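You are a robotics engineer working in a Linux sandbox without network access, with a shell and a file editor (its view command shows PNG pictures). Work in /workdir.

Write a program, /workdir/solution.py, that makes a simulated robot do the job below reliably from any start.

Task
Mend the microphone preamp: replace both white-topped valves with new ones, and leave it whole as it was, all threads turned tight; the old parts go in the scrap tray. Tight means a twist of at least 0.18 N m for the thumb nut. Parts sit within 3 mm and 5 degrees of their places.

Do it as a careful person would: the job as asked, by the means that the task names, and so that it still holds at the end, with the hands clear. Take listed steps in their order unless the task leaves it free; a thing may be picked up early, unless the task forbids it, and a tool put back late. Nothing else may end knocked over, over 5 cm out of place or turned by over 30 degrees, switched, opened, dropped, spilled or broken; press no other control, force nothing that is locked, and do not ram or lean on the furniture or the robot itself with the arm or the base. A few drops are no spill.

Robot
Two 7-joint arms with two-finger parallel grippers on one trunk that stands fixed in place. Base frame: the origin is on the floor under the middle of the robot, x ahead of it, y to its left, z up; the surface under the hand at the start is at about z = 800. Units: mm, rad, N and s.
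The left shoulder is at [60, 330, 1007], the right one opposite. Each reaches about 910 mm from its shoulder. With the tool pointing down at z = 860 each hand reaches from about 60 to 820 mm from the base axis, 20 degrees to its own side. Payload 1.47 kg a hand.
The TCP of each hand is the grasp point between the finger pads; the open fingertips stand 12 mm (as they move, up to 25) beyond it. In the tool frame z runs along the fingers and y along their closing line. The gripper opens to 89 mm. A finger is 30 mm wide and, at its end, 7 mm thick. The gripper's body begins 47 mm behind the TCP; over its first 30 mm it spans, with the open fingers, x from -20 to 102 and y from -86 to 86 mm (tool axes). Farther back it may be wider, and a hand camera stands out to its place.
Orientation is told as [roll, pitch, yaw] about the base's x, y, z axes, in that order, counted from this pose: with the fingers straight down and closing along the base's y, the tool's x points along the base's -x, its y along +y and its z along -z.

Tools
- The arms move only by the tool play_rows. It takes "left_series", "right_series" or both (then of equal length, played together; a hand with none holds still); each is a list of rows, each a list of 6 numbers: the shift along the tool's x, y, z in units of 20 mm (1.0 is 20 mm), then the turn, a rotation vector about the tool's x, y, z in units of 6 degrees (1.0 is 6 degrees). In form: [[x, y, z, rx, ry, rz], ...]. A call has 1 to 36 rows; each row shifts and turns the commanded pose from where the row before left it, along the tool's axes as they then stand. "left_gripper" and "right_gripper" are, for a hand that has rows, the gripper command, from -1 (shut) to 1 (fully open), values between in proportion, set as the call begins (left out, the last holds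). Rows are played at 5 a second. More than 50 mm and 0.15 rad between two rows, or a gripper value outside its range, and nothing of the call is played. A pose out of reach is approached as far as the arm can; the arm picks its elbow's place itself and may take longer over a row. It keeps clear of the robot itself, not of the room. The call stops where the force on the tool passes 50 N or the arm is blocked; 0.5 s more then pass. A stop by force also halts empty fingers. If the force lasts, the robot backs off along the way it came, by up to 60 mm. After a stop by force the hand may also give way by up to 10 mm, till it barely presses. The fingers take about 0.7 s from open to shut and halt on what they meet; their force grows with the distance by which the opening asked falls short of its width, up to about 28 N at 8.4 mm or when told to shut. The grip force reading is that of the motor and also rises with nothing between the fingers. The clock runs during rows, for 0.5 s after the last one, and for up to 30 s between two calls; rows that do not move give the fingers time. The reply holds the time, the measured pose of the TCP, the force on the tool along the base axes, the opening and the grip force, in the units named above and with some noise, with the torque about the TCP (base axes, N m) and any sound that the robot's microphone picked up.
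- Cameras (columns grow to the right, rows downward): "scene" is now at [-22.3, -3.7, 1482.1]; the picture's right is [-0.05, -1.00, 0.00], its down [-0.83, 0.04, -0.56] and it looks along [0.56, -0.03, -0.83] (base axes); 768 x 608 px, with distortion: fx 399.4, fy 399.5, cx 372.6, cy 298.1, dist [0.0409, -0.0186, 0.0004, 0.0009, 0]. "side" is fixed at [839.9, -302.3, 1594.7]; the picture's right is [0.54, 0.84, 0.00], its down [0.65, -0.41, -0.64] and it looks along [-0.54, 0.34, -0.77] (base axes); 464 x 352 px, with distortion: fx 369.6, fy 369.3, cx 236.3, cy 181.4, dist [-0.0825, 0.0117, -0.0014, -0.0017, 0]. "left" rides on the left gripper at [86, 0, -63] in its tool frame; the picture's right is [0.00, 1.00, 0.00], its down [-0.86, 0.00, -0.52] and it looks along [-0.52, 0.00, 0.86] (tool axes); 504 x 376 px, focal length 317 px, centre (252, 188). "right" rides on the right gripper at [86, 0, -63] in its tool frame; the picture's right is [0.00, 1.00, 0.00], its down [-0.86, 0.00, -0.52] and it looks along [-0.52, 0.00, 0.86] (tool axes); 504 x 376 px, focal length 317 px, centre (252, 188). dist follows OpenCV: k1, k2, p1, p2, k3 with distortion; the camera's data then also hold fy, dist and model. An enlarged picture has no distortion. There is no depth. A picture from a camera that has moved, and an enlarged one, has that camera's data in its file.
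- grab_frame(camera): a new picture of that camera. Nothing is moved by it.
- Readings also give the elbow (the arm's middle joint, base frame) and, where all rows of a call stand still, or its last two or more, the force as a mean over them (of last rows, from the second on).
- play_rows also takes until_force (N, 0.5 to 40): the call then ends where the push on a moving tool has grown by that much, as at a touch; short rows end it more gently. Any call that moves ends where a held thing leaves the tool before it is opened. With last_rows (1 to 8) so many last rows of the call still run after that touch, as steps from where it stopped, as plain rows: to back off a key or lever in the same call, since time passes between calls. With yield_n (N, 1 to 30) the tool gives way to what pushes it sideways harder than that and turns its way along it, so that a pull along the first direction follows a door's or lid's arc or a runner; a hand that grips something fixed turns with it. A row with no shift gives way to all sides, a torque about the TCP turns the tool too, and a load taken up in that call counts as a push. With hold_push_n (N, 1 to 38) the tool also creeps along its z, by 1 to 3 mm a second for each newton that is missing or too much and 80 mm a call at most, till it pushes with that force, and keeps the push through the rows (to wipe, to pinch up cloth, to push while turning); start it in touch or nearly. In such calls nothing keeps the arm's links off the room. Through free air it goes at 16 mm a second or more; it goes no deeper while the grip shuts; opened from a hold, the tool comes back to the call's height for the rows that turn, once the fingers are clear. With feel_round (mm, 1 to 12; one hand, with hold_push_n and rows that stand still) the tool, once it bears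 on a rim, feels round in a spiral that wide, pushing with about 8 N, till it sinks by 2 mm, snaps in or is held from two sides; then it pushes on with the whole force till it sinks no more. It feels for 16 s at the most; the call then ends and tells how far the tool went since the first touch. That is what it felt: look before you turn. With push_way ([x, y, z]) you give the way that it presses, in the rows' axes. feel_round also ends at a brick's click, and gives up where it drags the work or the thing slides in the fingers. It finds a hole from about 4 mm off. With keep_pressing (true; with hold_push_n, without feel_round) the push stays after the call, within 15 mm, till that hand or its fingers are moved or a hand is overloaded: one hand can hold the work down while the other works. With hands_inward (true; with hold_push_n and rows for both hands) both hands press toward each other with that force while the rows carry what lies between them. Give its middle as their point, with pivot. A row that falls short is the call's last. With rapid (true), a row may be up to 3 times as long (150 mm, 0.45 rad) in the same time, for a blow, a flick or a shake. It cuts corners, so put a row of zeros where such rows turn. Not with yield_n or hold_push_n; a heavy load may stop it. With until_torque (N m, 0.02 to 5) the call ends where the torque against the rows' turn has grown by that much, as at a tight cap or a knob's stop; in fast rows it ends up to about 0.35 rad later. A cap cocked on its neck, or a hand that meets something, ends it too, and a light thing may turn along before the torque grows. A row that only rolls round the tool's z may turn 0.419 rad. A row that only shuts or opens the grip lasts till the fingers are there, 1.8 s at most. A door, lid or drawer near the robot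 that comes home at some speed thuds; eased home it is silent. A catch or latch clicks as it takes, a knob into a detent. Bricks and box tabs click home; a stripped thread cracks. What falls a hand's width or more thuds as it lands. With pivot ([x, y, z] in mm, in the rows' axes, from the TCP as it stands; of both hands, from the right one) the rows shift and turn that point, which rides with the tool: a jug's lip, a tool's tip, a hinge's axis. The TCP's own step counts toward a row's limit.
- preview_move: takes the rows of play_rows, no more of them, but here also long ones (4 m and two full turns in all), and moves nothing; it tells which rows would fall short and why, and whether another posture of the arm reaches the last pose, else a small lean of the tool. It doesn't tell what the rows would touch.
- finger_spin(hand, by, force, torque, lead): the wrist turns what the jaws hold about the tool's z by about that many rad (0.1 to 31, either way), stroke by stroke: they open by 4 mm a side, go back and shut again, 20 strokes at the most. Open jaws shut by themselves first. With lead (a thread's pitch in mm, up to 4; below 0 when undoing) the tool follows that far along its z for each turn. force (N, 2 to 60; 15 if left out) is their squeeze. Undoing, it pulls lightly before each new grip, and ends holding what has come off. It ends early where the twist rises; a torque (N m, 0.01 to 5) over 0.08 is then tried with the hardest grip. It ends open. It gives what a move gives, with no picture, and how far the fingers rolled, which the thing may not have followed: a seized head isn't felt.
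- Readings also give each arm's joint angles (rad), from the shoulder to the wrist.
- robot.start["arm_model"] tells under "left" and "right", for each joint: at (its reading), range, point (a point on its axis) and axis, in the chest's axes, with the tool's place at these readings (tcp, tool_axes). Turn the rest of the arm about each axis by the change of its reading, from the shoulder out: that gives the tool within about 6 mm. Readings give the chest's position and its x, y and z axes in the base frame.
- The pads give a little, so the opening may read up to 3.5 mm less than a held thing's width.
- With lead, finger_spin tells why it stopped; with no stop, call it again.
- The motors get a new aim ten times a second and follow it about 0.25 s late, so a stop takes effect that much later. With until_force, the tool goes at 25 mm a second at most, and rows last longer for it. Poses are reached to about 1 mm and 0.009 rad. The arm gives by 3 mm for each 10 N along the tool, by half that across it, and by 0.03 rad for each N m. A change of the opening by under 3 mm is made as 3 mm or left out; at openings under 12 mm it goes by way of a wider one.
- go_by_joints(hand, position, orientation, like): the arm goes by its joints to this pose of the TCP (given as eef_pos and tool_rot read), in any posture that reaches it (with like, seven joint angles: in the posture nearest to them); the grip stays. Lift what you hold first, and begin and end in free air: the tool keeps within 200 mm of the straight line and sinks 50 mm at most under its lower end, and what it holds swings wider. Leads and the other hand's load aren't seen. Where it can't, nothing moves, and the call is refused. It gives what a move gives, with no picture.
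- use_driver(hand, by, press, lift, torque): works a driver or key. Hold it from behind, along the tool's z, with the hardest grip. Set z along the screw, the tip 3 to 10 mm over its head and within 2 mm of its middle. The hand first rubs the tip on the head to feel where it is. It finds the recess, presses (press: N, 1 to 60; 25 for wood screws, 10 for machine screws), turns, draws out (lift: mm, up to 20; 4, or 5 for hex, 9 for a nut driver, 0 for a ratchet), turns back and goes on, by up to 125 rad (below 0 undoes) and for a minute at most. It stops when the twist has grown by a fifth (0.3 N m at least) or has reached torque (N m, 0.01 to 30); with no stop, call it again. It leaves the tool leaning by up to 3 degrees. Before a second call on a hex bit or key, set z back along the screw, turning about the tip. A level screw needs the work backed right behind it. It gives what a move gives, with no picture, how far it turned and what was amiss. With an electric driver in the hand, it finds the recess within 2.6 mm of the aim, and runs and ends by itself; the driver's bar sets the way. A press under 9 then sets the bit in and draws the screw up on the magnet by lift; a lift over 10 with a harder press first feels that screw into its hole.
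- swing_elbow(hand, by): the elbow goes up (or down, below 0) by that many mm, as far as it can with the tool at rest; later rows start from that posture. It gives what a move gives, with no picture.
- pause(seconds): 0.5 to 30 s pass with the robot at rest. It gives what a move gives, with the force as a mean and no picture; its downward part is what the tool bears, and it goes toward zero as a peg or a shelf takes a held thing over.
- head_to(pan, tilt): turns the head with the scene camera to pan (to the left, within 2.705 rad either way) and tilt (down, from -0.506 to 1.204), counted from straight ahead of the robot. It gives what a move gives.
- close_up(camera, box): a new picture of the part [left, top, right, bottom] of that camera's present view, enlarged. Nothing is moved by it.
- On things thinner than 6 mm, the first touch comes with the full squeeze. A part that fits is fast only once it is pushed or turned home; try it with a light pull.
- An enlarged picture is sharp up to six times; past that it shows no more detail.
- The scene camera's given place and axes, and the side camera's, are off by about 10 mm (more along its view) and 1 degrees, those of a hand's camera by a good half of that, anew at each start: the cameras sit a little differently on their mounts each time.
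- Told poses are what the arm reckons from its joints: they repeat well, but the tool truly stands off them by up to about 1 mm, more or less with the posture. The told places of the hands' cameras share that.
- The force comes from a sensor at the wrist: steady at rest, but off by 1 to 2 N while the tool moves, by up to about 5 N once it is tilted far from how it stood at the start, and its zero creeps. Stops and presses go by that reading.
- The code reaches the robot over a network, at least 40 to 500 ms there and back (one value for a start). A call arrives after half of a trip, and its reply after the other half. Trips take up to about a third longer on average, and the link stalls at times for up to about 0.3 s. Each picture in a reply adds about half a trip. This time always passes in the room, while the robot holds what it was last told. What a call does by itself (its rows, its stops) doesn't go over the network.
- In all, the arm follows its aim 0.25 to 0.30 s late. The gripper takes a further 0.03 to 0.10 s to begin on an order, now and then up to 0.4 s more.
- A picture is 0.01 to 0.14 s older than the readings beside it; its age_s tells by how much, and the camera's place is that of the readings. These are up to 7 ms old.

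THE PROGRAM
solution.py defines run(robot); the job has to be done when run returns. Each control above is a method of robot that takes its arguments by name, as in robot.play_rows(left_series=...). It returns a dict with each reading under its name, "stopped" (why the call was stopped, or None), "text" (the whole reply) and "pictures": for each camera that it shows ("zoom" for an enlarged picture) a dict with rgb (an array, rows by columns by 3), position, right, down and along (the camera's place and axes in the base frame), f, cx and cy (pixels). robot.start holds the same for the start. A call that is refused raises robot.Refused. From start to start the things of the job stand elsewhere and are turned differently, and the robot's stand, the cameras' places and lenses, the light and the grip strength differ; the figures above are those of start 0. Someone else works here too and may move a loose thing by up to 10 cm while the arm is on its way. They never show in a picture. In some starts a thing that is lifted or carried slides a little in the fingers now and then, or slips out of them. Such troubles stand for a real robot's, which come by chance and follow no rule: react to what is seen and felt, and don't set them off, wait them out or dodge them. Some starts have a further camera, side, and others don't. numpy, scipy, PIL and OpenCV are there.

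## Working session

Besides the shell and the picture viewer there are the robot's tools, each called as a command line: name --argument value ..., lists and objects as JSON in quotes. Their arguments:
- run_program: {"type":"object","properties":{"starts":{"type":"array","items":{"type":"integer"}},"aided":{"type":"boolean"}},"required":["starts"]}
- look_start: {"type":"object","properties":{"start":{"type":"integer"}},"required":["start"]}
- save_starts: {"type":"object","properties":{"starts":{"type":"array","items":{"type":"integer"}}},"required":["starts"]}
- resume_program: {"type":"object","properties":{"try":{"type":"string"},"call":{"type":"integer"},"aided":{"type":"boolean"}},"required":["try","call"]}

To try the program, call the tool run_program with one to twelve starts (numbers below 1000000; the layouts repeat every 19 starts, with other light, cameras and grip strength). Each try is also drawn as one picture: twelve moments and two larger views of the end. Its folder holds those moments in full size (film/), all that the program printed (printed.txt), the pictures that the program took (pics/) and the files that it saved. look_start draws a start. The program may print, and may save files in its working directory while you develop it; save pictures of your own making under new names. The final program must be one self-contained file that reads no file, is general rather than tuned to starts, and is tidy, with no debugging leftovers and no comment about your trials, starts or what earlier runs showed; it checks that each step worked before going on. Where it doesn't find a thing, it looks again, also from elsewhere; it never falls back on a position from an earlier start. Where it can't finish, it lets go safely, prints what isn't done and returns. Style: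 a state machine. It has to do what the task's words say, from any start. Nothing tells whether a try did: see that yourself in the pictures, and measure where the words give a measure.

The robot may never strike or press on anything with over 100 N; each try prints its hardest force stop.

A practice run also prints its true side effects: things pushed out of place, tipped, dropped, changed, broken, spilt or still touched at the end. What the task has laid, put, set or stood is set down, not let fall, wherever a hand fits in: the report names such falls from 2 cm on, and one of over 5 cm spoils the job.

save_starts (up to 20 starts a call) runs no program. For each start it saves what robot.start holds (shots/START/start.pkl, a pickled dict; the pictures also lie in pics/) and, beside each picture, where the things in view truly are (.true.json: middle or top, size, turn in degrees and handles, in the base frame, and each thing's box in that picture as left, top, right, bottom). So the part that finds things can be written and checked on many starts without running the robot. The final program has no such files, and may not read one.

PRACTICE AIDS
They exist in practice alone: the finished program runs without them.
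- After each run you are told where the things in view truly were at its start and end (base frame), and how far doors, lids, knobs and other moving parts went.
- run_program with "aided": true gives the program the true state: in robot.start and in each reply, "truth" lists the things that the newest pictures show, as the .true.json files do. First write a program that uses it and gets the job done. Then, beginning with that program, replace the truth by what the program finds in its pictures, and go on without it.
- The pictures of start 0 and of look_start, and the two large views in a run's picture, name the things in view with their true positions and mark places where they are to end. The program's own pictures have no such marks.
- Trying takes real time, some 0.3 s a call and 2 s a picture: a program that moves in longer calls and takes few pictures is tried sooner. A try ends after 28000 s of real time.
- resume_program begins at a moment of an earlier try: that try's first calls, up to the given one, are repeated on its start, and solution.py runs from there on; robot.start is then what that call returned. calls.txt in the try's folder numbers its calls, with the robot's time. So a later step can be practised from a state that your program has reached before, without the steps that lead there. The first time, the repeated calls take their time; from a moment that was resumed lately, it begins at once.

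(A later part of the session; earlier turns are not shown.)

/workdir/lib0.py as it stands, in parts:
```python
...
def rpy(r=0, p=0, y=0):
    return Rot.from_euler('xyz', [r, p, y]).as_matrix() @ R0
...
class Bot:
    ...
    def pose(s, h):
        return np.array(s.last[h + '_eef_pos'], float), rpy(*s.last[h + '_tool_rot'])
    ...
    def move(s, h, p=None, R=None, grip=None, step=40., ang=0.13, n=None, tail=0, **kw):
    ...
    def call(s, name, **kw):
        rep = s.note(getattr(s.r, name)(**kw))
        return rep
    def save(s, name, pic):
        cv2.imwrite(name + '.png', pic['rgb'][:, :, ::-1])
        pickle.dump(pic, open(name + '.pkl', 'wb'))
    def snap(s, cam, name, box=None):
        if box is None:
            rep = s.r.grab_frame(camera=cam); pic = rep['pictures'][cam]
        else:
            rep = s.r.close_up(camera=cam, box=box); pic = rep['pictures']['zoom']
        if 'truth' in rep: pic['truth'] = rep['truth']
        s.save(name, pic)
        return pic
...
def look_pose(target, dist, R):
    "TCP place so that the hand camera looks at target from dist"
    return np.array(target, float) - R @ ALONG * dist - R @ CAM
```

run_program --starts '[0]' --aided true

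```text
start 0: the program ran to its end; ended at 19 s after 20 calls; force stops 0; side effects: none; picture: runs/002_start0/film.png
truly, at the start (base frame, mm): microphone preamp middle [387.0, -68.0, 869.0], turned -180.0 degrees; valve guard middle [387.0, -44.0, 889.0], turned -180.0 degrees; silver-topped valve middle [485.0, 115.0, 811.0], turned 18.0 degrees; silver-topped valve middle [414.0, -44.0, 884.0], turned -180.0 degrees; silver-topped valve middle [657.0, 7.0, 811.0], turned -14.0 degrees; silver-topped valve middle [318.0, -44.0, 884.0], turned -180.0 degrees; thumb nut middle [387.0, -44.0, 934.0], turned -180.0 degrees; white-topped valve middle [456.0, -44.0, 884.0], turned -180.0 degrees; white-topped valve middle [360.0, -44.0, 884.0], turned -180.0 degrees; scrap tray top [355.0, 70.0, 803.0], turned 180.0 degrees; soldering iron middle [352.0, -302.0, 841.0], turned -90.0 degrees; scrap tray middle [355.0, 70.0, 815.0], turned 180.0 degrees; circuit board middle [510.0, -220.0, 850.0], turned 180.0 degrees; soldering iron cord middle [297.0, -270.0, 809.0]; soldering iron rest middle [350.0, -300.0, 825.0], turned -90.0 degrees; circuit board holder middle [510.0, -220.0, 823.0], turned 180.0 degrees
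truly, at the end (base frame, mm): microphone preamp middle [387.0, -68.0, 869.0], turned -180.0 degrees; valve guard middle [387.0, -44.0, 889.0], turned -180.0 degrees; silver-topped valve middle [485.0, 115.0, 811.0], turned 18.0 degrees; silver-topped valve middle [414.0, -44.0, 884.0], turned -180.0 degrees; silver-topped valve middle [657.0, 7.0, 811.0], turned -14.0 degrees; silver-topped valve middle [318.0, -44.0, 884.0], turned -180.0 degrees; thumb nut middle [387.0, -44.0, 934.0], turned -180.0 degrees; white-topped valve middle [456.0, -44.0, 884.0], turned -180.0 degrees; white-topped valve middle [360.0, -44.0, 884.0], turned -180.0 degrees; scrap tray top [355.0, 70.0, 803.0], turned 180.0 degrees; scrap tray middle [355.0, 70.0, 815.0], turned 180.0 degrees; valve holder middle [595.0, -30.0, 808.0], turned 178.0 degrees; circuit board middle [510.0, -220.0, 850.0], turned 180.0 degrees; soldering iron middle [352.0, -302.0, 841.0], turned -90.0 degrees; circuit board holder middle [510.0, -220.0, 823.0], turned 180.0 degrees; tip temperature knob middle [352.0, -451.0, 846.0], turned to 0.0 degrees (shut 0.0, open 270.0)
truly, parts that move: tip temperature knob turns from 0 (shut) to 270 (open) degrees: 0 at the start, 0 to 0 on the way, 0 at the end; soldering station power switch turns from 0 (shut) to 48 (open) degrees: -0 at the start, -0 to -0 on the way, -0 at the end; lead tester test button slides from 0 (shut) to 3 (open) mm: -0 at the start, -0 to -0 on the way, -0 at the end
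[-91.    58.3  -20.36] rerr [ 0.   -0.19  0.11] F [-0.1, 0.2, 0.0] T [-0.01, 0.0, 0.02] w 88.9 0.1 None []
valveB {'position': array([ 538.7,   65.4, 1049.2]), 'right': array([-0.,  1.,  0.]), 'down': array([0.99, 0.  , 0.11]), 'along': array([ 0.11,  0.  , -0.99]), 'f': 1268.0, 'cx': 548.4, 'cy': -274.0, 'age_s': 0.089, 'rgb': (376, 504, 3)}
left t=7.3 want [ 589.1   -15.   1020.83] err [ -0.2   79.3  -63.43] rerr [ 0.   -0.31  0.11] F [0.0, -0.1, 0.2] T [0.01, 0.0, 0.0] w 88.9 0.1 None []
holder {'position': array([ 538.1,   64.3, 1050.7]), 'right': array([0., 1., 0.]), 'down': array([ 0.99, -0.  ,  0.11]), 'along': array([ 0.11,  0.  , -0.99]), 'f': 1268.0, 'cx': 676.0, 'cy': 160.0, 'age_s': 0.075, 'rgb': (376, 504, 3)}
left t=9.4 want [ 416.84  -44.   1039.4 ] err [0.46 0.6  0.7 ] rerr [ 0.21 -0.19  0.25] F [0.4, -0.1, 0.4] T [0.03, 0.03, -0.02] w 88.9 0.2 None []
nut {'position': array([ 365.9,  -43.9, 1133.8]), 'right': array([0., 1., 0.]), 'down': array([ 0.99, -0.  ,  0.11]), 'along': array([ 0.11,  0.  , -0.99]), 'f': 1268.0, 'cx': 255.6, 'cy': 196.4, 'age_s': 0.073, 'rgb': (376, 504, 3)}
left t=11.6 want [ 387.  100. 1100.] err [ 0.4  0.1 -0.8] rerr [-0.41  0.17 -0.29] F [0.2, -0.6, 0.0] T [0.08, 0.02, 0.0] w 88.9 0.1 None []
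left t=12.8 want [ 338.45   47.48 1020.64] err [ 0.05  0.12 -0.54] rerr [-0.01  0.17  0.11] F [0.3, -0.1, -0.2] T [0.0, 0.04, 0.0] w 88.9 0.1 None []
left t=16.9 want [ 387.  100. 1100.] err [ 0.1 -0.4  0.4] rerr [-0.11  0.11 -0.01] F [0.1, -0.2, -0.2] T [0.03, 0.02, 0.0] w 88.9 0.1 None []
left t=18.9 want [ 387.     56.17 1023.26] err [0.7  0.83 0.14] rerr [0.12 0.   0.05] F [0.2, -0.1, -0.1] T [0.01, 0.03, -0.01] w 88.9 0.1 None []
time: 18.9
left_eef_pos: [387.7, 57.0, 1023.4]
left_tool_rot: [0.0, -0.347, -1.57]
left_force: [0.2, -0.1, -0.1]
left_wrist_torque: [0.01, 0.03, -0.01]
left_gripper_width: 88.9
left_grasp_force: 0.1
left_joint angles: [2.752, -1.923, -0.667, 2.149, -1.424, 2.164, -3.06]
left_elbow: [340.2, 409.9, 945.0]
right_eef_pos: [330.1, -329.8, 1199.6]
right_tool_rot: [0.0, 0.0, 0.0]
right_force: [0.2, -0.2, -0.1]
right_wrist_torque: [0.03, 0.02, 0.0]
right_gripper_width: 88.9
right_grasp_force: 0.1
right_joint angles: [1.023, -0.749, -0.499, 1.855, -0.358, 1.948, -2.635]
right_elbow: [-4.8, -483.9, 1252.9]
left joints allow a turn about the tool's z of: [0.0, -6.283]
chest position: [-0.1, 0.1, 1007.0]
chest axes: [[1.0, 0.0, 0.0], [0.0, 1.0, -0.0001], [0.0, 0.0001, 1.0]]
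head pan, tilt: [-0.047, 0.974]
```

```bash
cd /workdir; ls runs/002_start0 runs/002_start0/pics; cat runs/002_start0/calls.txt | cut -c1-300; cut -c1-400 runs/002_start0/printed.txt | head -40
cat > mont.py <<'E'
import sys
from PIL import Image, ImageDraw
out=sys.argv[1]; cols=int(sys.argv[2]); sc=float(sys.argv[3]); fs=sys.argv[4:]
ims=[Image.open(f).convert('RGB') for f in fs]
w=int(max(i.width for i in ims)*sc); h=int(max(i.height for i in ims)*sc)
rows=(len(ims)+cols-1)//cols
m=Image.new('RGB',(w*cols,h*rows))
for k,i in enumerate(ims):
    i=i.resize((int(i.width*sc),int(i.height*sc)),Image.BICUBIC)
    ImageDraw.Draw(i).text((3,3),'/'.join(fs[k].split('/')[-2:]),fill=(255,255,0))
    m.paste(i,((k%cols)*w,(k//cols)*h))
m.save(out)
E
cd runs/002_start0; python3 ../../mont.py ../../v/a.png 4 1 valveA.png valveA_z.png valveB.png valveB_z.png holder.png holder_z.png nut.png nut_z.png side1.png side2.png side2z.png
```

```text
runs/002_start0:
calls.txt
film
film.png
holder.pkl
holder.png
holder_z.pkl
holder_z.png
nut.pkl
nut.png
nut_z.pkl
nut_z.png
pics
printed.txt
side1.pkl
side1.png
side2.pkl
side2.png
side2z.pkl
side2z.png
solution.py
valveA.pkl
valveA.png
valveA_z.pkl
valveA_z.png
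valveB.pkl
valveB.png
valveB_z.pkl
valveB_z.png

runs/002_start0/pics:
000_left.json
000_left.png
000_right.json
000_right.png
000_scene.json
000_scene.png
000_side.json
000_side.png
003_left.json
003_left.png
004_zoom.json
004_zoom.png
007_left.json
007_left.png
008_zoom.json
008_zoom.png
010_left.json
010_left.png
011_zoom.json
011_zoom.png
013_left.json
013_left.png
014_zoom.json
014_zoom.png
018_left.json
018_left.png
022_left.json
022_left.png
023_zoom.json
023_zoom.png
1 1.6 s play_rows
2 4.2 s play_rows
3 4.3 s grab_frame
4 4.4 s close_up
5 6.2 s play_rows
6 6.2 s grab_frame
7 6.3 s close_up
8 7.3 s play_rows
9 7.3 s grab_frame
10 7.5 s close_up
11 9.4 s play_rows
12 9.4 s grab_frame
13 9.6 s close_up
14 11.6 s play_rows
15 12.8 s play_rows
16 12.8 s grab_frame
17 16.9 s play_rows
18 18.9 s play_rows
19 18.9 s grab_frame
20 19.1 s close_up
[{'name': 'microphone preamp', 'centre': [387.0, -68.0, 869.0], 'size': [230.0, 141.0, 138.0], 'yaw': -180.0, 'tilt': 0, 'foot_top_z': [800.0, 938.0]}, {'name': 'valve guard', 'centre': [387.0, -44.0, 889.0], 'size': [185.0, 51.0, 75.0], 'yaw': -180.0, 'tilt': 0, 'foot_top_z': [852.0, 927.0]}, {'name': 'silver-topped valve', 'centre': [485.0, 115.0, 811.0], 'size': [22.0, 22.0, 60.0], 'yaw': 18.0,
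right t=1.6 want [ 330. -330. 1200.] err [ 0.2  0.1 -0.4] rerr [0.23 0.   0.  ] F [0.1, 0.4, -0.3] T [-0.07, 0.02, 0.0] w 88.9 0.2 None []
time: 1.6
left_eef_pos: [352.1, 172.3, 1209.9]
left_tool_rot: [-0.002, -0.002, 0.0]
left_force: [0.0, 0.1, -0.1]
left_wrist_torque: [0.0, -0.01, 0.0]
left_gripper_width: 88.9
left_grasp_force: 0.1
left_joint angles: [1.197, -0.44, -0.463, 1.695, -0.199, 1.84, -2.421]
left_elbow: [51.9, 415.0, 1292.0]
right_eef_pos: [330.2, -329.9, 1199.6]
right_tool_rot: [0.002, 0.0, 0.0]
right_force: [0.1, 0.4, -0.3]
right_wrist_torque: [-0.07, 0.02, 0.0]
right_gripper_width: 88.9
right_grasp_force: 0.2
right_joint angles: [1.023, -0.749, -0.501, 1.855, -0.358, 1.948, -2.635]
right_elbow: [-5.0, -484.9, 1253.1]
right joints allow a turn about the tool's z of: [6.283, -1.396]
chest position: [-0.1, 0.1, 1007.0]
chest axes: [[1.0, -0.0001, 0.0], [0.0001, 1.0, -0.0001], [0.0, 0.0001, 1.0]]
head pan, tilt: [-0.047, 0.974]
left t=4.2 want [512.69 115.   936.29] err [0.01 0.1  0.01] rerr [ 0.    0.21 -0.11] F [0.1, 0.0, -0.4] T [0.0, 0.05, 0.0] w 88.9 0.0 None []
valveA {'position': array([ 462.4,  114.9, 1030.5]), 'right': array([ 0.,  1., -0.]), 'down': array([ 0.99, -0.  ,  0.1 ]), 'along': array([ 0.1 , -0.  , -0.99]), 'f': 1268.0, 'cx': 249.6, 'cy': 191.2, 'age_s': 0.098, 'rgb': (376, 504, 3)}
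left t=6.2 want [680.4    7.   976.06] err [-91.    58.3  -20.36] rerr [ 0.   -0.19  0.11] F [-0.1, 0.2, 0.0] T [-0.01, 0.0, 0.02] w 88.9 0.1 None []
valveB {'position': array([ 538.7,   65.4, 1049.2]), 'right': array([-0.,  1.,  0.]), 'down': array([0.99, 0.  , 0.11]), 'along': array([ 0.11,  0.  , -0.99]), 'f': 1268.0, 'cx': 548.4, 'cy': -274.0, 'age_s': 0.089, 'rgb': (376, 504, 3)}
left t=7.3 want [ 589.1   -15.   1020.83] err [ -0.2   79.3  -63.43] rerr [ 0.   -0.31  0.11] F [0.0, -0.1, 0.2] T [0.01, 0.0, 0.0] w 88.9 0.1 None []
holder {'position': array([ 538.1,   64.3, 1050.7]), 'right': array([0., 1., 0.]), 'down': array([ 0.99, -0.  ,  0.11]), 'along': array([ 0.11,  0.  , -0.99]), 'f': 1268.0, 'cx': 676.0, 'cy': 160.0, 'age_s': 0.075, 'rgb': (376, 504, 3)}
left t=9.4 want [ 416.84  -44.   1039.4 ] err [0.46 0.6  0.7 ] rerr [ 0.21 -0.19  0.25] F [0.4, -0.1, 0.4] T [0.03, 0.03, -0.02] w 88.9 0.2 None []
nut {'position': array([ 365.9,  -43.9, 1133.8]), 'right': array([0., 1., 0.]), 'down': array([ 0.99, -0.  ,  0.11]), 'along': array([ 0.11,  0.  , -0.99]), 'f': 1268.0, 'cx': 255.6, 'cy': 196.4, 'age_s': 0.073, 'rgb': (376, 504, 3)}
left t=11.6 want [ 387.  100. 1100.] err [ 0.4  0.1 -0.8] rerr [-0.41  0.17 -0.29] F [0.2, -0.6, 0.0] T [0.08, 0.02, 0.0] w 88.9 0.1 None []
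left t=12.8 want [ 338.45   47.48 1020.64] err [ 0.05  0.12 -0.54] rerr [-0.01  0.17  0.11] F [0.3, -0.1, -0.2] T [0.0, 0.04, 0.0] w 88.9 0.1 None []
left t=16.9 want [ 387.  100. 1100.] err [ 0.1 -0.4  0.4] rerr [-0.11  0.11 -0.01] F [0.1, -0.2, -0.2] T [0.03, 0.02, 0.0] w 88.9 0.1 None []
left t=18.9 want [ 387.     56.17 1023.26] err [0.7  0.83 0.14] rerr [0.12 0.   0.05] F [0.2, -0.1, -0.1] T [0.01, 0.03, -0.01] w 88.9 0.1 None []
time: 18.9
left_eef_pos: [387.7, 57.0, 1023.4]
left_tool_rot: [0.0, -0.347, -1.57]
left_force: [0.2, -0.1, -0.1]
left_wrist_torque: [0.01, 0.03, -0.01]
```

View /workdir/v/a.png

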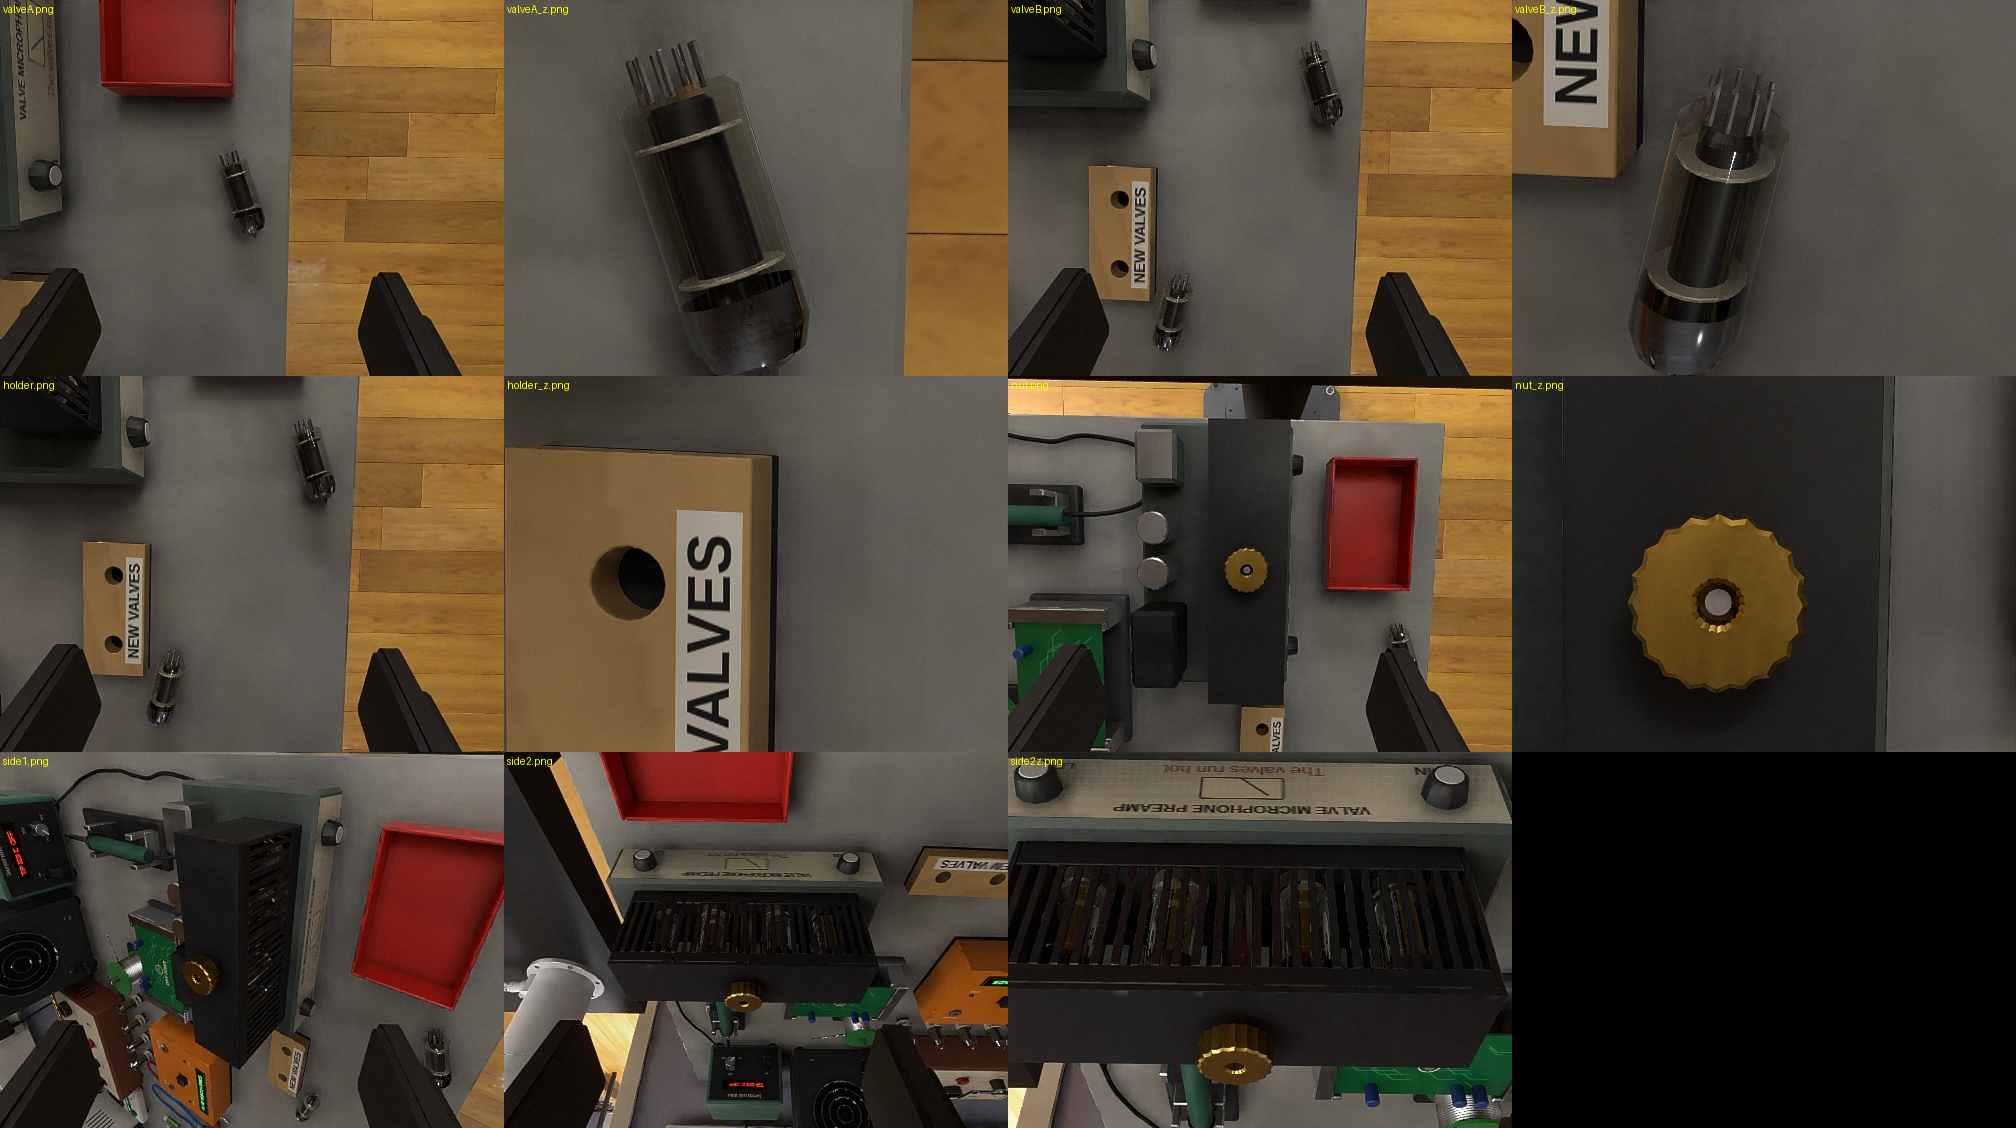

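```bash
cd /workdir; cat > ex2.py <<'E'
def brief(rep):
    return ' | '.join(l for l in rep['text'].split('\n') if not l.startswith(('chest', 'head', 'left_', 'right_')))
def run(robot):
    b = Bot(robot)
    h = 'left'
    b.move('right', [330, -330, 1200])
    R = rpy(0, 0, 0)
    b.move(h, [580, 80, 1000], R)
    b.move(h, [580, 80, 840], R)
    for g in [1, 0.6, 0.3, 0, -0.25, -0.5, -1]:
        b.move(h, [580, 80, 830], R, grip=g, tail=4)
        b.move(h, [580, 80, 805], R, step=1.0, until_force=4)
        rep = b.call('pause', seconds=0.5)
        print('G', g, rep[h + '_gripper_width'], rep[h + '_eef_pos'], rep[h + '_force'])
    b.move(h, [580, 80, 1000], R, grip=0.1)
    b.move(h, [387, -44, 1000], R)
    b.move(h, [387, -44, 952], R, tail=2)
    b.snap(h, 'atnut')
    for i in range(3):
        rep = b.call('finger_spin', hand=h, by=-31, lead=-0.8, force=20)
        print(rep['text'])
        print({k: v for k, v in rep.items() if k not in ('text', 'pictures', 'truth')})
        print([t for t in rep.get('truth', []) if 'nut' in t['name']])
        if rep[h + '_gripper_width'] < 29: break
    b.snap(h, 'nutoff')
    p, _ = b.pose(h)
    b.move(h, p + [0, 0, 30])
    b.snap(h, 'nutoff2')
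E
cat lib0.py ex2.py > solution.py
```

```text
(no output)
```

run_program --starts '[0]' --aided true

```text
start 0: the program ran to its end; ended at 276 s after 34 calls; force stops 0; side effects: preamp nut is still touched; picture: runs/003_start0/film.png
truly, at the start (base frame, mm): microphone preamp middle [387.0, -68.0, 869.0], turned -180.0 degrees; valve guard middle [387.0, -44.0, 889.0], turned -180.0 degrees; silver-topped valve middle [485.0, 115.0, 811.0], turned 18.0 degrees; silver-topped valve middle [414.0, -44.0, 884.0], turned -180.0 degrees; silver-topped valve middle [657.0, 7.0, 811.0], turned -14.0 degrees; silver-topped valve middle [318.0, -44.0, 884.0], turned -180.0 degrees; thumb nut middle [387.0, -44.0, 934.0], turned -180.0 degrees; white-topped valve middle [456.0, -44.0, 884.0], turned -180.0 degrees; white-topped valve middle [360.0, -44.0, 884.0], turned -180.0 degrees; scrap tray top [355.0, 70.0, 803.0], turned 180.0 degrees; soldering iron middle [352.0, -302.0, 841.0], turned -90.0 degrees; scrap tray middle [355.0, 70.0, 815.0], turned 180.0 degrees; circuit board middle [510.0, -220.0, 850.0], turned 180.0 degrees; soldering iron cord middle [297.0, -270.0, 809.0]; soldering iron rest middle [350.0, -300.0, 825.0], turned -90.0 degrees; circuit board holder middle [510.0, -220.0, 823.0], turned 180.0 degrees
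truly, at the end (base frame, mm): microphone preamp middle [387.0, -68.0, 869.0], turned -180.0 degrees; valve guard middle [387.0, -44.0, 889.0], turned -180.0 degrees; silver-topped valve middle [485.0, 115.0, 811.0], turned 18.0 degrees; silver-topped valve middle [414.0, -44.0, 884.0], turned -180.0 degrees; silver-topped valve middle [657.0, 7.0, 811.0], turned -14.0 degrees; silver-topped valve middle [318.0, -44.0, 884.0], turned -180.0 degrees; thumb nut middle [386.0, -44.0, 976.0], turned 164.0 degrees; white-topped valve middle [456.0, -44.0, 884.0], turned -180.0 degrees; white-topped valve middle [360.0, -44.0, 884.0], turned -180.0 degrees; scrap tray top [355.0, 70.0, 803.0], turned 180.0 degrees; scrap tray middle [355.0, 70.0, 815.0], turned 180.0 degrees; circuit board middle [510.0, -220.0, 850.0], turned 180.0 degrees; soldering iron middle [352.0, -302.0, 841.0], turned -90.0 degrees; valve holder middle [595.0, -30.0, 808.0], turned 178.0 degrees; circuit board holder middle [510.0, -220.0, 823.0], turned 180.0 degrees; soldering iron cord middle [297.0, -270.0, 809.0]
truly, parts that move: tip temperature knob turns from 0 (shut) to 270 (open) degrees: 0 at the start, 0 to 0 on the way, 0 at the end; soldering station power switch turns from 0 (shut) to 48 (open) degrees: -0 at the start, -0 to -0 on the way, -0 at the end; lead tester test button slides from 0 (shut) to 3 (open) mm: -0 at the start, -0 to -0 on the way, -0 at the end
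right_gripper_width': 88.9, 'right_grasp_force': 0.1, 'right_joint angles': [1.023, -0.749, -0.499, 1.855, -0.358, 1.948, -2.635], 'right_elbow': [-4.8, -484.1, 1253.0], 'chest position': [-0.1, -0.0, 1007.0], 'chest axes': [[1.0, 0.0, 0.0], [0.0, 1.0, 0.0], [0.0, 0.0, 1.0]], 'head pan, tilt': [-0.047, 0.974], 'fingers rolled': -15.533, 'strokes': 6}
[{'name': 'thumb nut', 'centre': [387.0, -44.0, 940.0], 'size': [27.0, 27.0, 15.0], 'yaw': -79.0, 'tilt': 0, 'foot_top_z': [932.0, 947.0]}]
time: 275.4
left_eef_pos: [386.7, -43.5, 963.4]
left_tool_rot: [0.002, 0.003, 0.454]
left_force: [0.3, -0.2, -0.5]
left_wrist_torque: [0.03, 0.03, 0.01]
left_gripper_width: 26.4
left_grasp_force: 28.0
left_joint angles: [0.356, 0.108, 0.515, 1.939, -0.056, 1.112, -1.794]
left_elbow: [123.0, 278.9, 1293.0]
right_eef_pos: [329.9, -329.8, 1199.8]
right_tool_rot: [0.0, 0.0, 0.0]
right_force: [0.3, 0.1, -0.1]
right_wrist_torque: [-0.02, 0.04, -0.01]
right_gripper_width: 88.9
right_grasp_force: 0.0
right_joint angles: [1.023, -0.749, -0.499, 1.855, -0.358, 1.948, -2.635]
right_elbow: [-4.8, -484.1, 1253.0]
chest position: [-0.1, -0.0, 1007.0]
chest axes: [[1.0, 0.0, 0.0], [0.0, 1.0, 0.0], [0.0, 0.0, 1.0]]
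head pan, tilt: [-0.047, 0.974]
fingers rolled: -11.886
strokes: 8
stopped: it has come off its thread and is still held
{'stopped': 'it has come off its thread and is still held', 'time': 275.4, 'left_eef_pos': [386.7, -43.5, 963.4], 'left_tool_rot': [0.002, 0.003, 0.454], 'left_force': [0.3, -0.2, -0.5], 'left_wrist_torque': [0.03, 0.03, 0.01], 'left_gripper_width': 26.4, 'left_grasp_force': 28.0, 'left_joint angles': [0.356, 0.108, 0.515, 1.939, -0.056, 1.112, -1.794], 'left_elbow': [123.0, 278.9, 1293.0], 'right_eef_pos': [329.9, -329.8, 1199.8], 'right_tool_rot': [0.0, 0.0, 0.0], 'right_force': [0.3, 0.1, -0.1], 'right_wrist_torque': [-0.02, 0.04, -0.01], 'right_gripper_width': 88.9, 'right_grasp_force': 0.0, 'right_joint angles': [1.023, -0.749, -0.499, 1.855, -0.358, 1.948, -2.635], 'right_elbow': [-4.8, -484.1, 1253.0], 'chest position': [-0.1, -0.0, 1007.0], 'chest axes': [[1.0, 0.0, 0.0], [0.0, 1.0, 0.0], [0.0, 0.0, 1.0]], 'head pan, tilt': [-0.047, 0.974], 'fingers rolled': -11.886, 'strokes': 8}
[{'name': 'thumb nut', 'centre': [386.0, -43.0, 945.0], 'size': [27.0, 27.0, 15.0], 'yaw': 164.0, 'tilt': 0, 'foot_top_z': [937.0, 952.0]}]
left t=276.4 want [386.7 -43.5 993.4] err [-0.1  0.3 -0.1] rerr [0. 0. 0.] F [0.3, 0.0, -0.7] T [0.01, 0.03, 0.01] w 26.4 27.5 None []
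```

```bash
cd /workdir; grep -v -E "^(right_|chest|head|\{'stop|left_elbow|left_joint)" runs/003_start0/printed.txt | cut -c1-260; tail -8 runs/003_start0/calls.txt; cd runs/003_start0; python3 ../../mont.py ../../v/a.png 3 1.2 atnut.png nutoff.png nutoff2.png
```

```text
right t=1.8 want [ 330. -330. 1200.] err [ 0.2 -0.8 -0.3] rerr [ 0.11 -0.   -0.11] F [0.8, 0.2, 0.1] T [-0.04, 0.13, 0.01] w 88.9 0.1 None []
left t=5.0 want [ 580.   80. 1000.] err [-0.8  0.2  1.3] rerr [ 0.   -0.11  0.  ] F [0.0, -0.1, -0.1] T [0.01, -0.01, 0.0] w 88.9 0.1 None []
left t=6.6 want [580.  80. 840.] err [ 0.  -0.6 -0.5] rerr [-0.   -0.11 -0.11] F [0.1, -0.2, 0.4] T [0.02, -0.01, 0.01] w 88.9 0.1 None []
left t=8.9 want [580.  80. 830.] err [ 0.3  0.4 -0.9] rerr [ 0.    0.29 -0.11] F [0.1, -0.1, -0.1] T [0.01, 0.01, 0.0] w 88.9 0.1 None []
left t=13.3 want [580.  80. 805.] err [-0.1  0.2  8. ] rerr [0.   0.29 0.  ] F [0.1, 0.0, 0.4] T [-0.01, 0.02, 0.01] w 88.9 0.3 stopped in row 19 (left hand): the force on the tool changed by as much as was asked; the commanded pose now lies on the row's line,
G 1 88.9 [580.0, 80.2, 813.0] [0.1, 0.1, 0.3]
left t=16.1 want [580.  80. 830.] err [0.1 0.4 0.1] rerr [-0.11 -0.29  0.4 ] F [0.2, -0.1, -0.3] T [0.01, 0.03, 0.0] w 70.8 0.0 None []
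left t=19.6 want [580.  80. 805.] err [ 0.3 -0.2 14.1] rerr [-0.   -0.23 -0.11] F [0.2, -0.1, 0.7] T [0.02, 0.0, 0.01] w 70.8 0.5 stopped in row 14 (left hand): the force on the tool changed by as much as was asked; the commanded pose now lies on the row's lin
G 0.6 70.8 [580.3, 79.8, 819.1] [0.0, 0.1, 0.3]
left t=22.3 want [580.  80. 830.] err [-0.4  1.  -0.1] rerr [ 0.    0.23 -0.11] F [0.1, -0.1, 0.0] T [0.01, 0.01, 0.0] w 58.1 0.1 None []
left t=24.8 want [580.  80. 805.] err [ 0.   0.5 17.1] rerr [ 0.    0.23 -0.11] F [0.2, -0.2, 0.3] T [0.03, 0.02, 0.01] w 58.1 0.2 stopped in row 10 (left hand): the force on the tool changed by as much as was asked; the commanded pose now lies on the row's li
G 0.3 58.1 [580.0, 80.4, 822.1] [0.1, -0.1, 0.2]
left t=27.5 want [580.  80. 830.] err [-0.2 -0.3  0. ] rerr [-0.11 -0.29  0.4 ] F [0.1, -0.2, 0.0] T [0.03, 0.01, 0.01] w 44.0 0.1 None []
left t=29.8 want [580.  80. 805.] err [ 0.  -0.2 19.2] rerr [-0.   -0.23 -0.11] F [0.0, -0.1, 0.5] T [0.0, -0.01, 0.01] w 44.0 0.2 stopped in row 9 (left hand): the force on the tool changed by as much as was asked; the commanded pose now lies on the row's lin
G 0 44.0 [580.0, 79.8, 824.3] [0.0, 0.0, 0.3]
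left t=32.5 want [580.  80. 830.] err [ 0.2 -0.3 -0.2] rerr [ 0.    0.29 -0.11] F [0.1, 0.0, 0.0] T [0.0, 0.01, 0.0] w 32.8 0.0 None []
left t=34.7 want [580.  80. 805.] err [ 0.1  0.4 20.6] rerr [ 0.    0.29 -0.11] F [0.0, 0.1, 0.4] T [0.0, 0.03, 0.0] w 32.8 0.0 stopped in row 8 (left hand): the force on the tool changed by as much as was asked; the commanded pose now lies on the row's line, 
G -0.25 32.8 [580.2, 80.4, 825.6] [0.1, 0.0, 0.2]
left t=37.5 want [580.  80. 830.] err [ 0.2 -0.5 -0.6] rerr [ 0.   -0.23  0.4 ] F [0.2, -0.3, 0.0] T [0.05, 0.02, 0.01] w 22.0 0.0 None []
left t=39.5 want [580.  80. 805.] err [-0.5 -0.4 20.8] rerr [ 0.   -0.23  0.4 ] F [-0.1, 0.1, 0.4] T [0.02, 0.02, 0.0] w 22.0 0.1 stopped in row 7 (left hand): the force on the tool changed by as much as was asked; the commanded pose now lies on the row's line
G -0.5 22.0 [579.6, 79.5, 825.8] [0.0, 0.0, 0.0]
left t=42.3 want [580.  80. 830.] err [-0.2  0.4  0.1] rerr [-0.   -0.23 -0.11] F [0.1, -0.2, -0.2] T [0.03, 0.0, 0.0] w 0.0 22.5 None []
left t=44.5 want [580.  80. 805.] err [-0.1  0.3 20. ] rerr [ 0.    0.29 -0.11] F [-0.3, 0.0, 0.5] T [0.03, -0.01, 0.0] w 0.0 22.3 stopped in row 8 (left hand): the force on the tool changed by as much as was asked; the commanded pose now lies on the row's lin
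G -1 0.0 [580.0, 80.2, 825.0] [0.0, 0.0, 0.2]
left t=47.1 want [ 580.   80. 1000.] err [-0.1  0.9 -0.4] rerr [ 0.11 -0.   -0.11] F [0.1, -0.1, -0.6] T [0.03, 0.02, 0.0] w 48.8 0.0 None []
left t=49.0 want [ 387.  -44. 1000.] err [-0.8  0.   0.3] rerr [ 0.   -0.17  0.  ] F [0.3, 0.0, -0.3] T [0.0, 0.04, 0.0] w 48.8 0.0 None []
left t=50.4 want [387. -44. 952.] err [ 0.4 -0.5 -0.2] rerr [-0.11 -0.06 -0.11] F [-0.1, -0.1, 0.0] T [0.03, -0.02, 0.0] w 48.8 0.1 None []
time: 124.7
left_eef_pos: [387.3, -43.9, 956.3]
left_tool_rot: [0.01, -0.009, -1.215]
left_force: [0.3, -0.2, 0.0]
left_mean force: [0.25, -0.19, -0.01]
left_wrist_torque: [0.03, 0.03, 0.0]
left_gripper_width: 40.7
left_grasp_force: 0.2
fingers rolled: -17.645
strokes: 7
[{'name': 'thumb nut', 'centre': [387.0, -44.0, 937.0], 'size': [27.0, 27.0, 15.0], 'yaw': 111.0, 'tilt': 0, 'foot_top_z': [930.0, 945.0]}]
time: 197.3
left_eef_pos: [387.6, -43.8, 957.6]
left_tool_rot: [-0.002, 0.002, -1.384]
left_force: [0.0, -0.2, 0.2]
left_mean force: [0.08, -0.19, 0.18]
left_wrist_torque: [0.03, -0.02, 0.0]
left_gripper_width: 40.7
left_grasp_force: 0.0
fingers rolled: -15.533
strokes: 6
[{'name': 'thumb nut', 'centre': [387.0, -44.0, 940.0], 'size': [27.0, 27.0, 15.0], 'yaw': -79.0, 'tilt': 0, 'foot_top_z': [932.0, 947.0]}]
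time: 275.4
left_eef_pos: [386.7, -43.5, 963.4]
left_tool_rot: [0.002, 0.003, 0.454]
left_force: [0.3, -0.2, -0.5]
left_wrist_torque: [0.03, 0.03, 0.01]
left_gripper_width: 26.4
left_grasp_force: 28.0
fingers rolled: -11.886
strokes: 8
stopped: it has come off its thread and is still held
[{'name': 'thumb nut', 'centre': [386.0, -43.0, 945.0], 'size': [27.0, 27.0, 15.0], 'yaw': 164.0, 'tilt': 0, 'foot_top_z': [937.0, 952.0]}]
left t=276.4 want [386.7 -43.5 993.4] err [-0.1  0.3 -0.1] rerr [0. 0. 0.] F [0.3, 0.0, -0.7] T [0.01, 0.03, 0.01] w 26.4 27.5 None []
27 50.4 s play_rows
28 50.4 s grab_frame
29 124.7 s finger_spin
30 197.3 s finger_spin
31 275.4 s finger_spin
32 275.5 s grab_frame
33 276.4 s play_rows
34 276.4 s grab_frame
```

View /workdir/v/a.png

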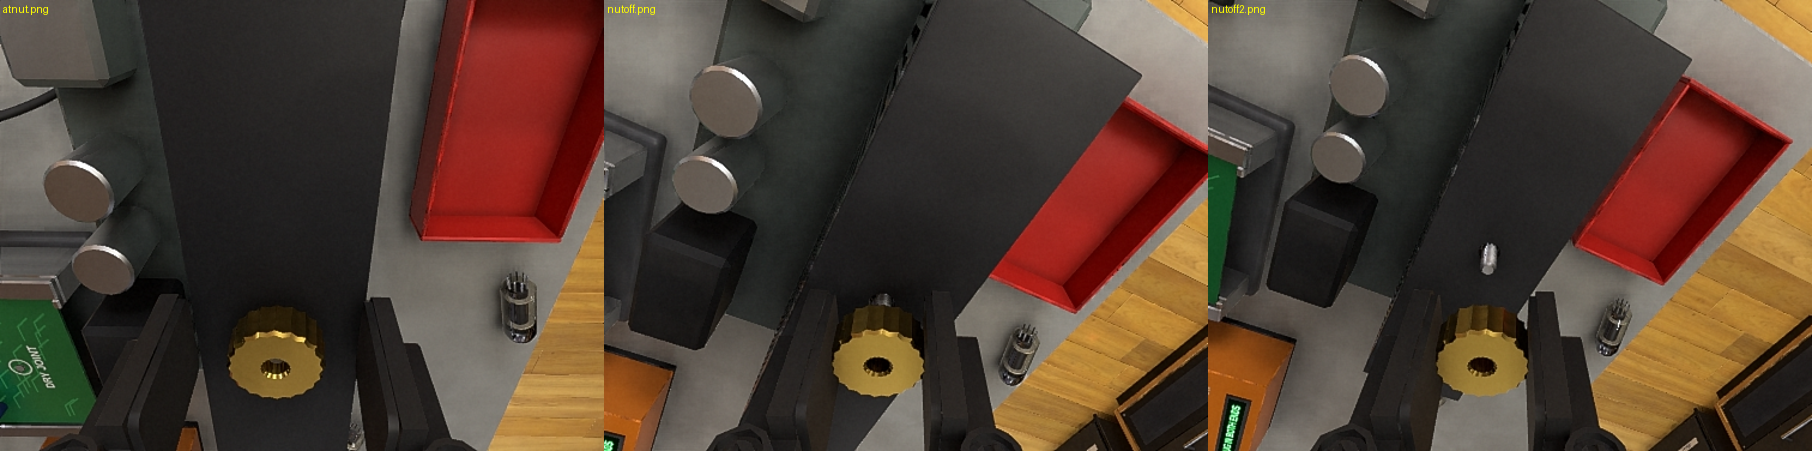

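```bash
cd /workdir; cat > ex3.py <<'E'
def tr(rep, *names):
    for t in rep.get('truth', []):
        if any(n in t['name'] for n in names): print('    ', t['name'], t.get('centre'), t.get('yaw'), t.get('tilt'), t.get('foot_top_z'))
def run(robot):
    b = Bot(robot)
    h = 'left'
    R = rpy(0, 0, 0)
    b.move(h, [560, 80, 1000], R)
    b.move(h, [560, 80, 835], R)
    b.move(h, [560, 80, 815], R, step=1, until_force=4)
    b.move(h, grip=0, tail=3)
    b.move(h, [560, 80, 1000], R)
    b.move(h, [400, 250, 1100], R)
    h = 'right'
    b.move(h, [387, -44, 1050], R, grip=0.7)
    b.move(h, [387, -44, 928], R)
    b.snap(h, 'g0')
    b.move(h, grip=-1, tail=5)
    rep = b.move(h, [387, -44, 960], R, step=5)
    rep = b.move(h, [387, -44, 1050], R, step=10)
    rep = b.call('pause', seconds=1); print(rep['text'])
    tr(rep, 'guard', 'preamp')
    b.snap(h, 'g1')
    b.move(h, [387, -300, 1100], R)
    b.snap('scene', 'sc')
    h = 'left'
    R = rpy(0, 15 * D, 0)
    b.move(h, look_pose([387, -44, 900], 230, R), R)
    b.snap(h, 'top')
    b.snap(h, 'topz', [170, 30, 334, 188])
    b.snap(h, 'topz2', [170, 188, 334, 346])
    R = rpy(0, -20 * D, -80 * D)
    b.move(h, look_pose([387, -44, 890], 230, R), R)
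    b.snap(h, 'side')
    b.snap(h, 'sidez', [126, 94, 378, 282])
    R = rpy(0, 0, -80 * D)
    b.move(h, [456, -44, 1000], R, grip=-0.1)
    b.move(h, [456, -44, 910], R)
    b.snap(h, 'v0')
    b.move(h, grip=-1, tail=5)
    for i in range(12):
        rep = b.move(h, b.pose(h)[0] + [0, 0, 2], R, step=1, tail=2)
        tr(rep, 'white', 'preamp')
    b.move(h, [456, -44, 1000], R)
    b.snap(h, 'v1')
    R = rpy(0, 25 * D, -80 * D)
    b.move(h, look_pose([456, -44, 860], 230, R), R)
    b.snap(h, 'sock')
    b.snap(h, 'sockz', [252 - 42, 188 - 31, 252 + 42, 188 + 31])
E
cat lib0.py ex3.py > solution.py
```

```text
(no output)
```

resume_program --try "003_start0" --call 33 --aided true

```text
start 0: the program ran to its end; ended at 335 s after 44 calls; force stops 0; side effects: preamp guard is still touched; preamp dead0 is still touched; picture: runs/004_start0/film.png
truly, at the start (base frame, mm): microphone preamp middle [387.0, -68.0, 869.0], turned -180.0 degrees; valve guard middle [387.0, -44.0, 889.0], turned -180.0 degrees; silver-topped valve middle [485.0, 115.0, 811.0], turned 18.0 degrees; silver-topped valve middle [414.0, -44.0, 884.0], turned -180.0 degrees; silver-topped valve middle [657.0, 7.0, 811.0], turned -14.0 degrees; silver-topped valve middle [318.0, -44.0, 884.0], turned -180.0 degrees; thumb nut middle [387.0, -44.0, 934.0], turned -180.0 degrees; white-topped valve middle [456.0, -44.0, 884.0], turned -180.0 degrees; white-topped valve middle [360.0, -44.0, 884.0], turned -180.0 degrees; scrap tray top [355.0, 70.0, 803.0], turned 180.0 degrees; soldering iron middle [352.0, -302.0, 841.0], turned -90.0 degrees; scrap tray middle [355.0, 70.0, 815.0], turned 180.0 degrees; circuit board middle [510.0, -220.0, 850.0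], turned 180.0 degrees; soldering iron cord middle [297.0, -270.0, 809.0]; soldering iron rest middle [350.0, -300.0, 825.0], turned -90.0 degrees; circuit board holder middle [510.0, -220.0, 823.0], turned 180.0 degrees
truly, at the end (base frame, mm): microphone preamp middle [387.0, -68.0, 869.0], turned -180.0 degrees; valve guard middle [387.0, -300.0, 1062.0], turned -180.0 degrees; silver-topped valve middle [485.0, 115.0, 811.0], turned 18.0 degrees; silver-topped valve middle [412.0, -44.0, 885.0], turned 180.0 degrees; silver-topped valve middle [657.0, 7.0, 811.0], turned -14.0 degrees; silver-topped valve middle [318.0, -44.0, 884.0], turned -180.0 degrees; thumb nut middle [560.0, 80.0, 807.0], turned 138.0 degrees; white-topped valve middle [457.0, -46.0, 973.0], turned 180.0 degrees; white-topped valve middle [360.0, -44.0, 884.0], turned -180.0 degrees; scrap tray top [355.0, 70.0, 803.0], turned 180.0 degrees; valve holder middle [595.0, -30.0, 808.0], turned 178.0 degrees; circuit board middle [510.0, -220.0, 850.0], turned 180.0 degrees; scrap tray middle [355.0, 70.0, 815.0], turned 180.0 degrees; circuit board holder middle [510.0, -220.0, 823.0], turned 180.0 degrees; soldering iron middle [352.0, -302.0, 841.0], turned -90.0 degrees; soldering iron rest middle [350.0, -300.0, 825.0], turned -90.0 degrees
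truly, parts that move: tip temperature knob turns from 0 (shut) to 270 (open) degrees: 0 at the start, 0 to 0 on the way, 0 at the end; soldering station power switch turns from 0 (shut) to 48 (open) degrees: -0 at the start, -0 to -0 on the way, -0 at the end; lead tester test button slides from 0 (shut) to 3 (open) mm: -0 at the start, -0 to -0 on the way, -0 at the end
80.0 1 [866.0, 926.0]
     white-topped valve [360.0, -44.0, 884.0] -180.0 0 [854.0, 914.0]
left t=325.9 want [455.7 -43.7 922.9] err [ 0.2 -0.4 -0.1] rerr [ 0.4   0.07 -0.27] F [0.2, -0.4, -0.1] T [0.08, 0.01, 0.01] w 21.1 27.6 None []
     microphone preamp [387.0, -68.0, 869.0] -180.0 0 [800.0, 938.0]
     white-topped valve [455.0, -44.0, 898.0] 179.0 1 [868.0, 928.0]
     white-topped valve [360.0, -44.0, 884.0] -180.0 0 [854.0, 914.0]
left t=327.3 want [455.9 -44.1 924.8] err [-0.2  0.1  0.3] rerr [-0.12  0.04  0.19] F [0.2, -0.3, -0.1] T [0.05, 0.01, 0.01] w 21.1 28.2 None []
     microphone preamp [387.0, -68.0, 869.0] -180.0 0 [800.0, 938.0]
     white-topped valve [455.0, -44.0, 900.0] 180.0 1 [870.0, 930.0]
     white-topped valve [360.0, -44.0, 884.0] -180.0 0 [854.0, 914.0]
left t=328.7 want [455.7 -44.  927.1] err [0.  0.2 0. ] rerr [-0.12  0.04  0.19] F [0.2, -0.3, 0.0] T [0.06, 0.02, 0.0] w 21.1 27.6 None []
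     microphone preamp [387.0, -68.0, 869.0] -180.0 0 [800.0, 938.0]
     white-topped valve [455.0, -44.0, 902.0] 180.0 1 [872.0, 932.0]
     white-topped valve [360.0, -44.0, 884.0] -180.0 0 [854.0, 914.0]
left t=330.1 want [455.7 -43.8 929.1] err [ 0.1 -0.2  0.1] rerr [ 0.4   0.07 -0.27] F [0.2, -0.2, -0.1] T [0.04, 0.01, 0.01] w 21.1 27.9 None []
     microphone preamp [387.0, -68.0, 869.0] -180.0 0 [800.0, 938.0]
     white-topped valve [455.0, -44.0, 904.0] 179.0 1 [874.0, 934.0]
     white-topped valve [360.0, -44.0, 884.0] -180.0 0 [854.0, 914.0]
left t=331.6 want [455.8 -44.  931.2] err [-0.2  0.2  0. ] rerr [-0.39 -0.07  0.19] F [0.3, -0.2, -0.2] T [0.04, 0.02, 0.01] w 21.1 27.3 None []
     microphone preamp [387.0, -68.0, 869.0] -180.0 0 [800.0, 938.0]
     white-topped valve [455.0, -44.0, 906.0] 180.0 1 [876.0, 937.0]
     white-topped valve [360.0, -44.0, 884.0] -180.0 0 [854.0, 914.0]
left t=332.9 want [455.6 -43.8 933.2] err [-0.2  0.  -0.3] rerr [ 0.09 -0.16  0.19] F [0.3, -0.3, 0.0] T [0.05, 0.02, 0.02] w 21.1 28.4 None []
     microphone preamp [387.0, -68.0, 869.0] -180.0 0 [800.0, 938.0]
     white-topped valve [455.0, -44.0, 908.0] 180.0 1 [878.0, 938.0]
     white-topped valve [360.0, -44.0, 884.0] -180.0 0 [854.0, 914.0]
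left t=334.0 want [ 456.  -44. 1000.] err [-0.1  0.3 -0.5] rerr [ 0.25 -0.07 -0.39] F [0.4, -0.4, 0.1] T [0.07, 0.03, 0.0] w 21.1 27.3 None []
left t=335.1 want [460.62 -70.22 995.23] err [-2.22 21.62  2.57] rerr [-19.15  -3.04   0.46] F [0.4, -0.2, 0.1] T [0.03, 0.03, 0.02] w 21.1 28.1 None []
```

```bash
cd /workdir; ls runs
```

```text
002_start0
003_start0
004_start0
```

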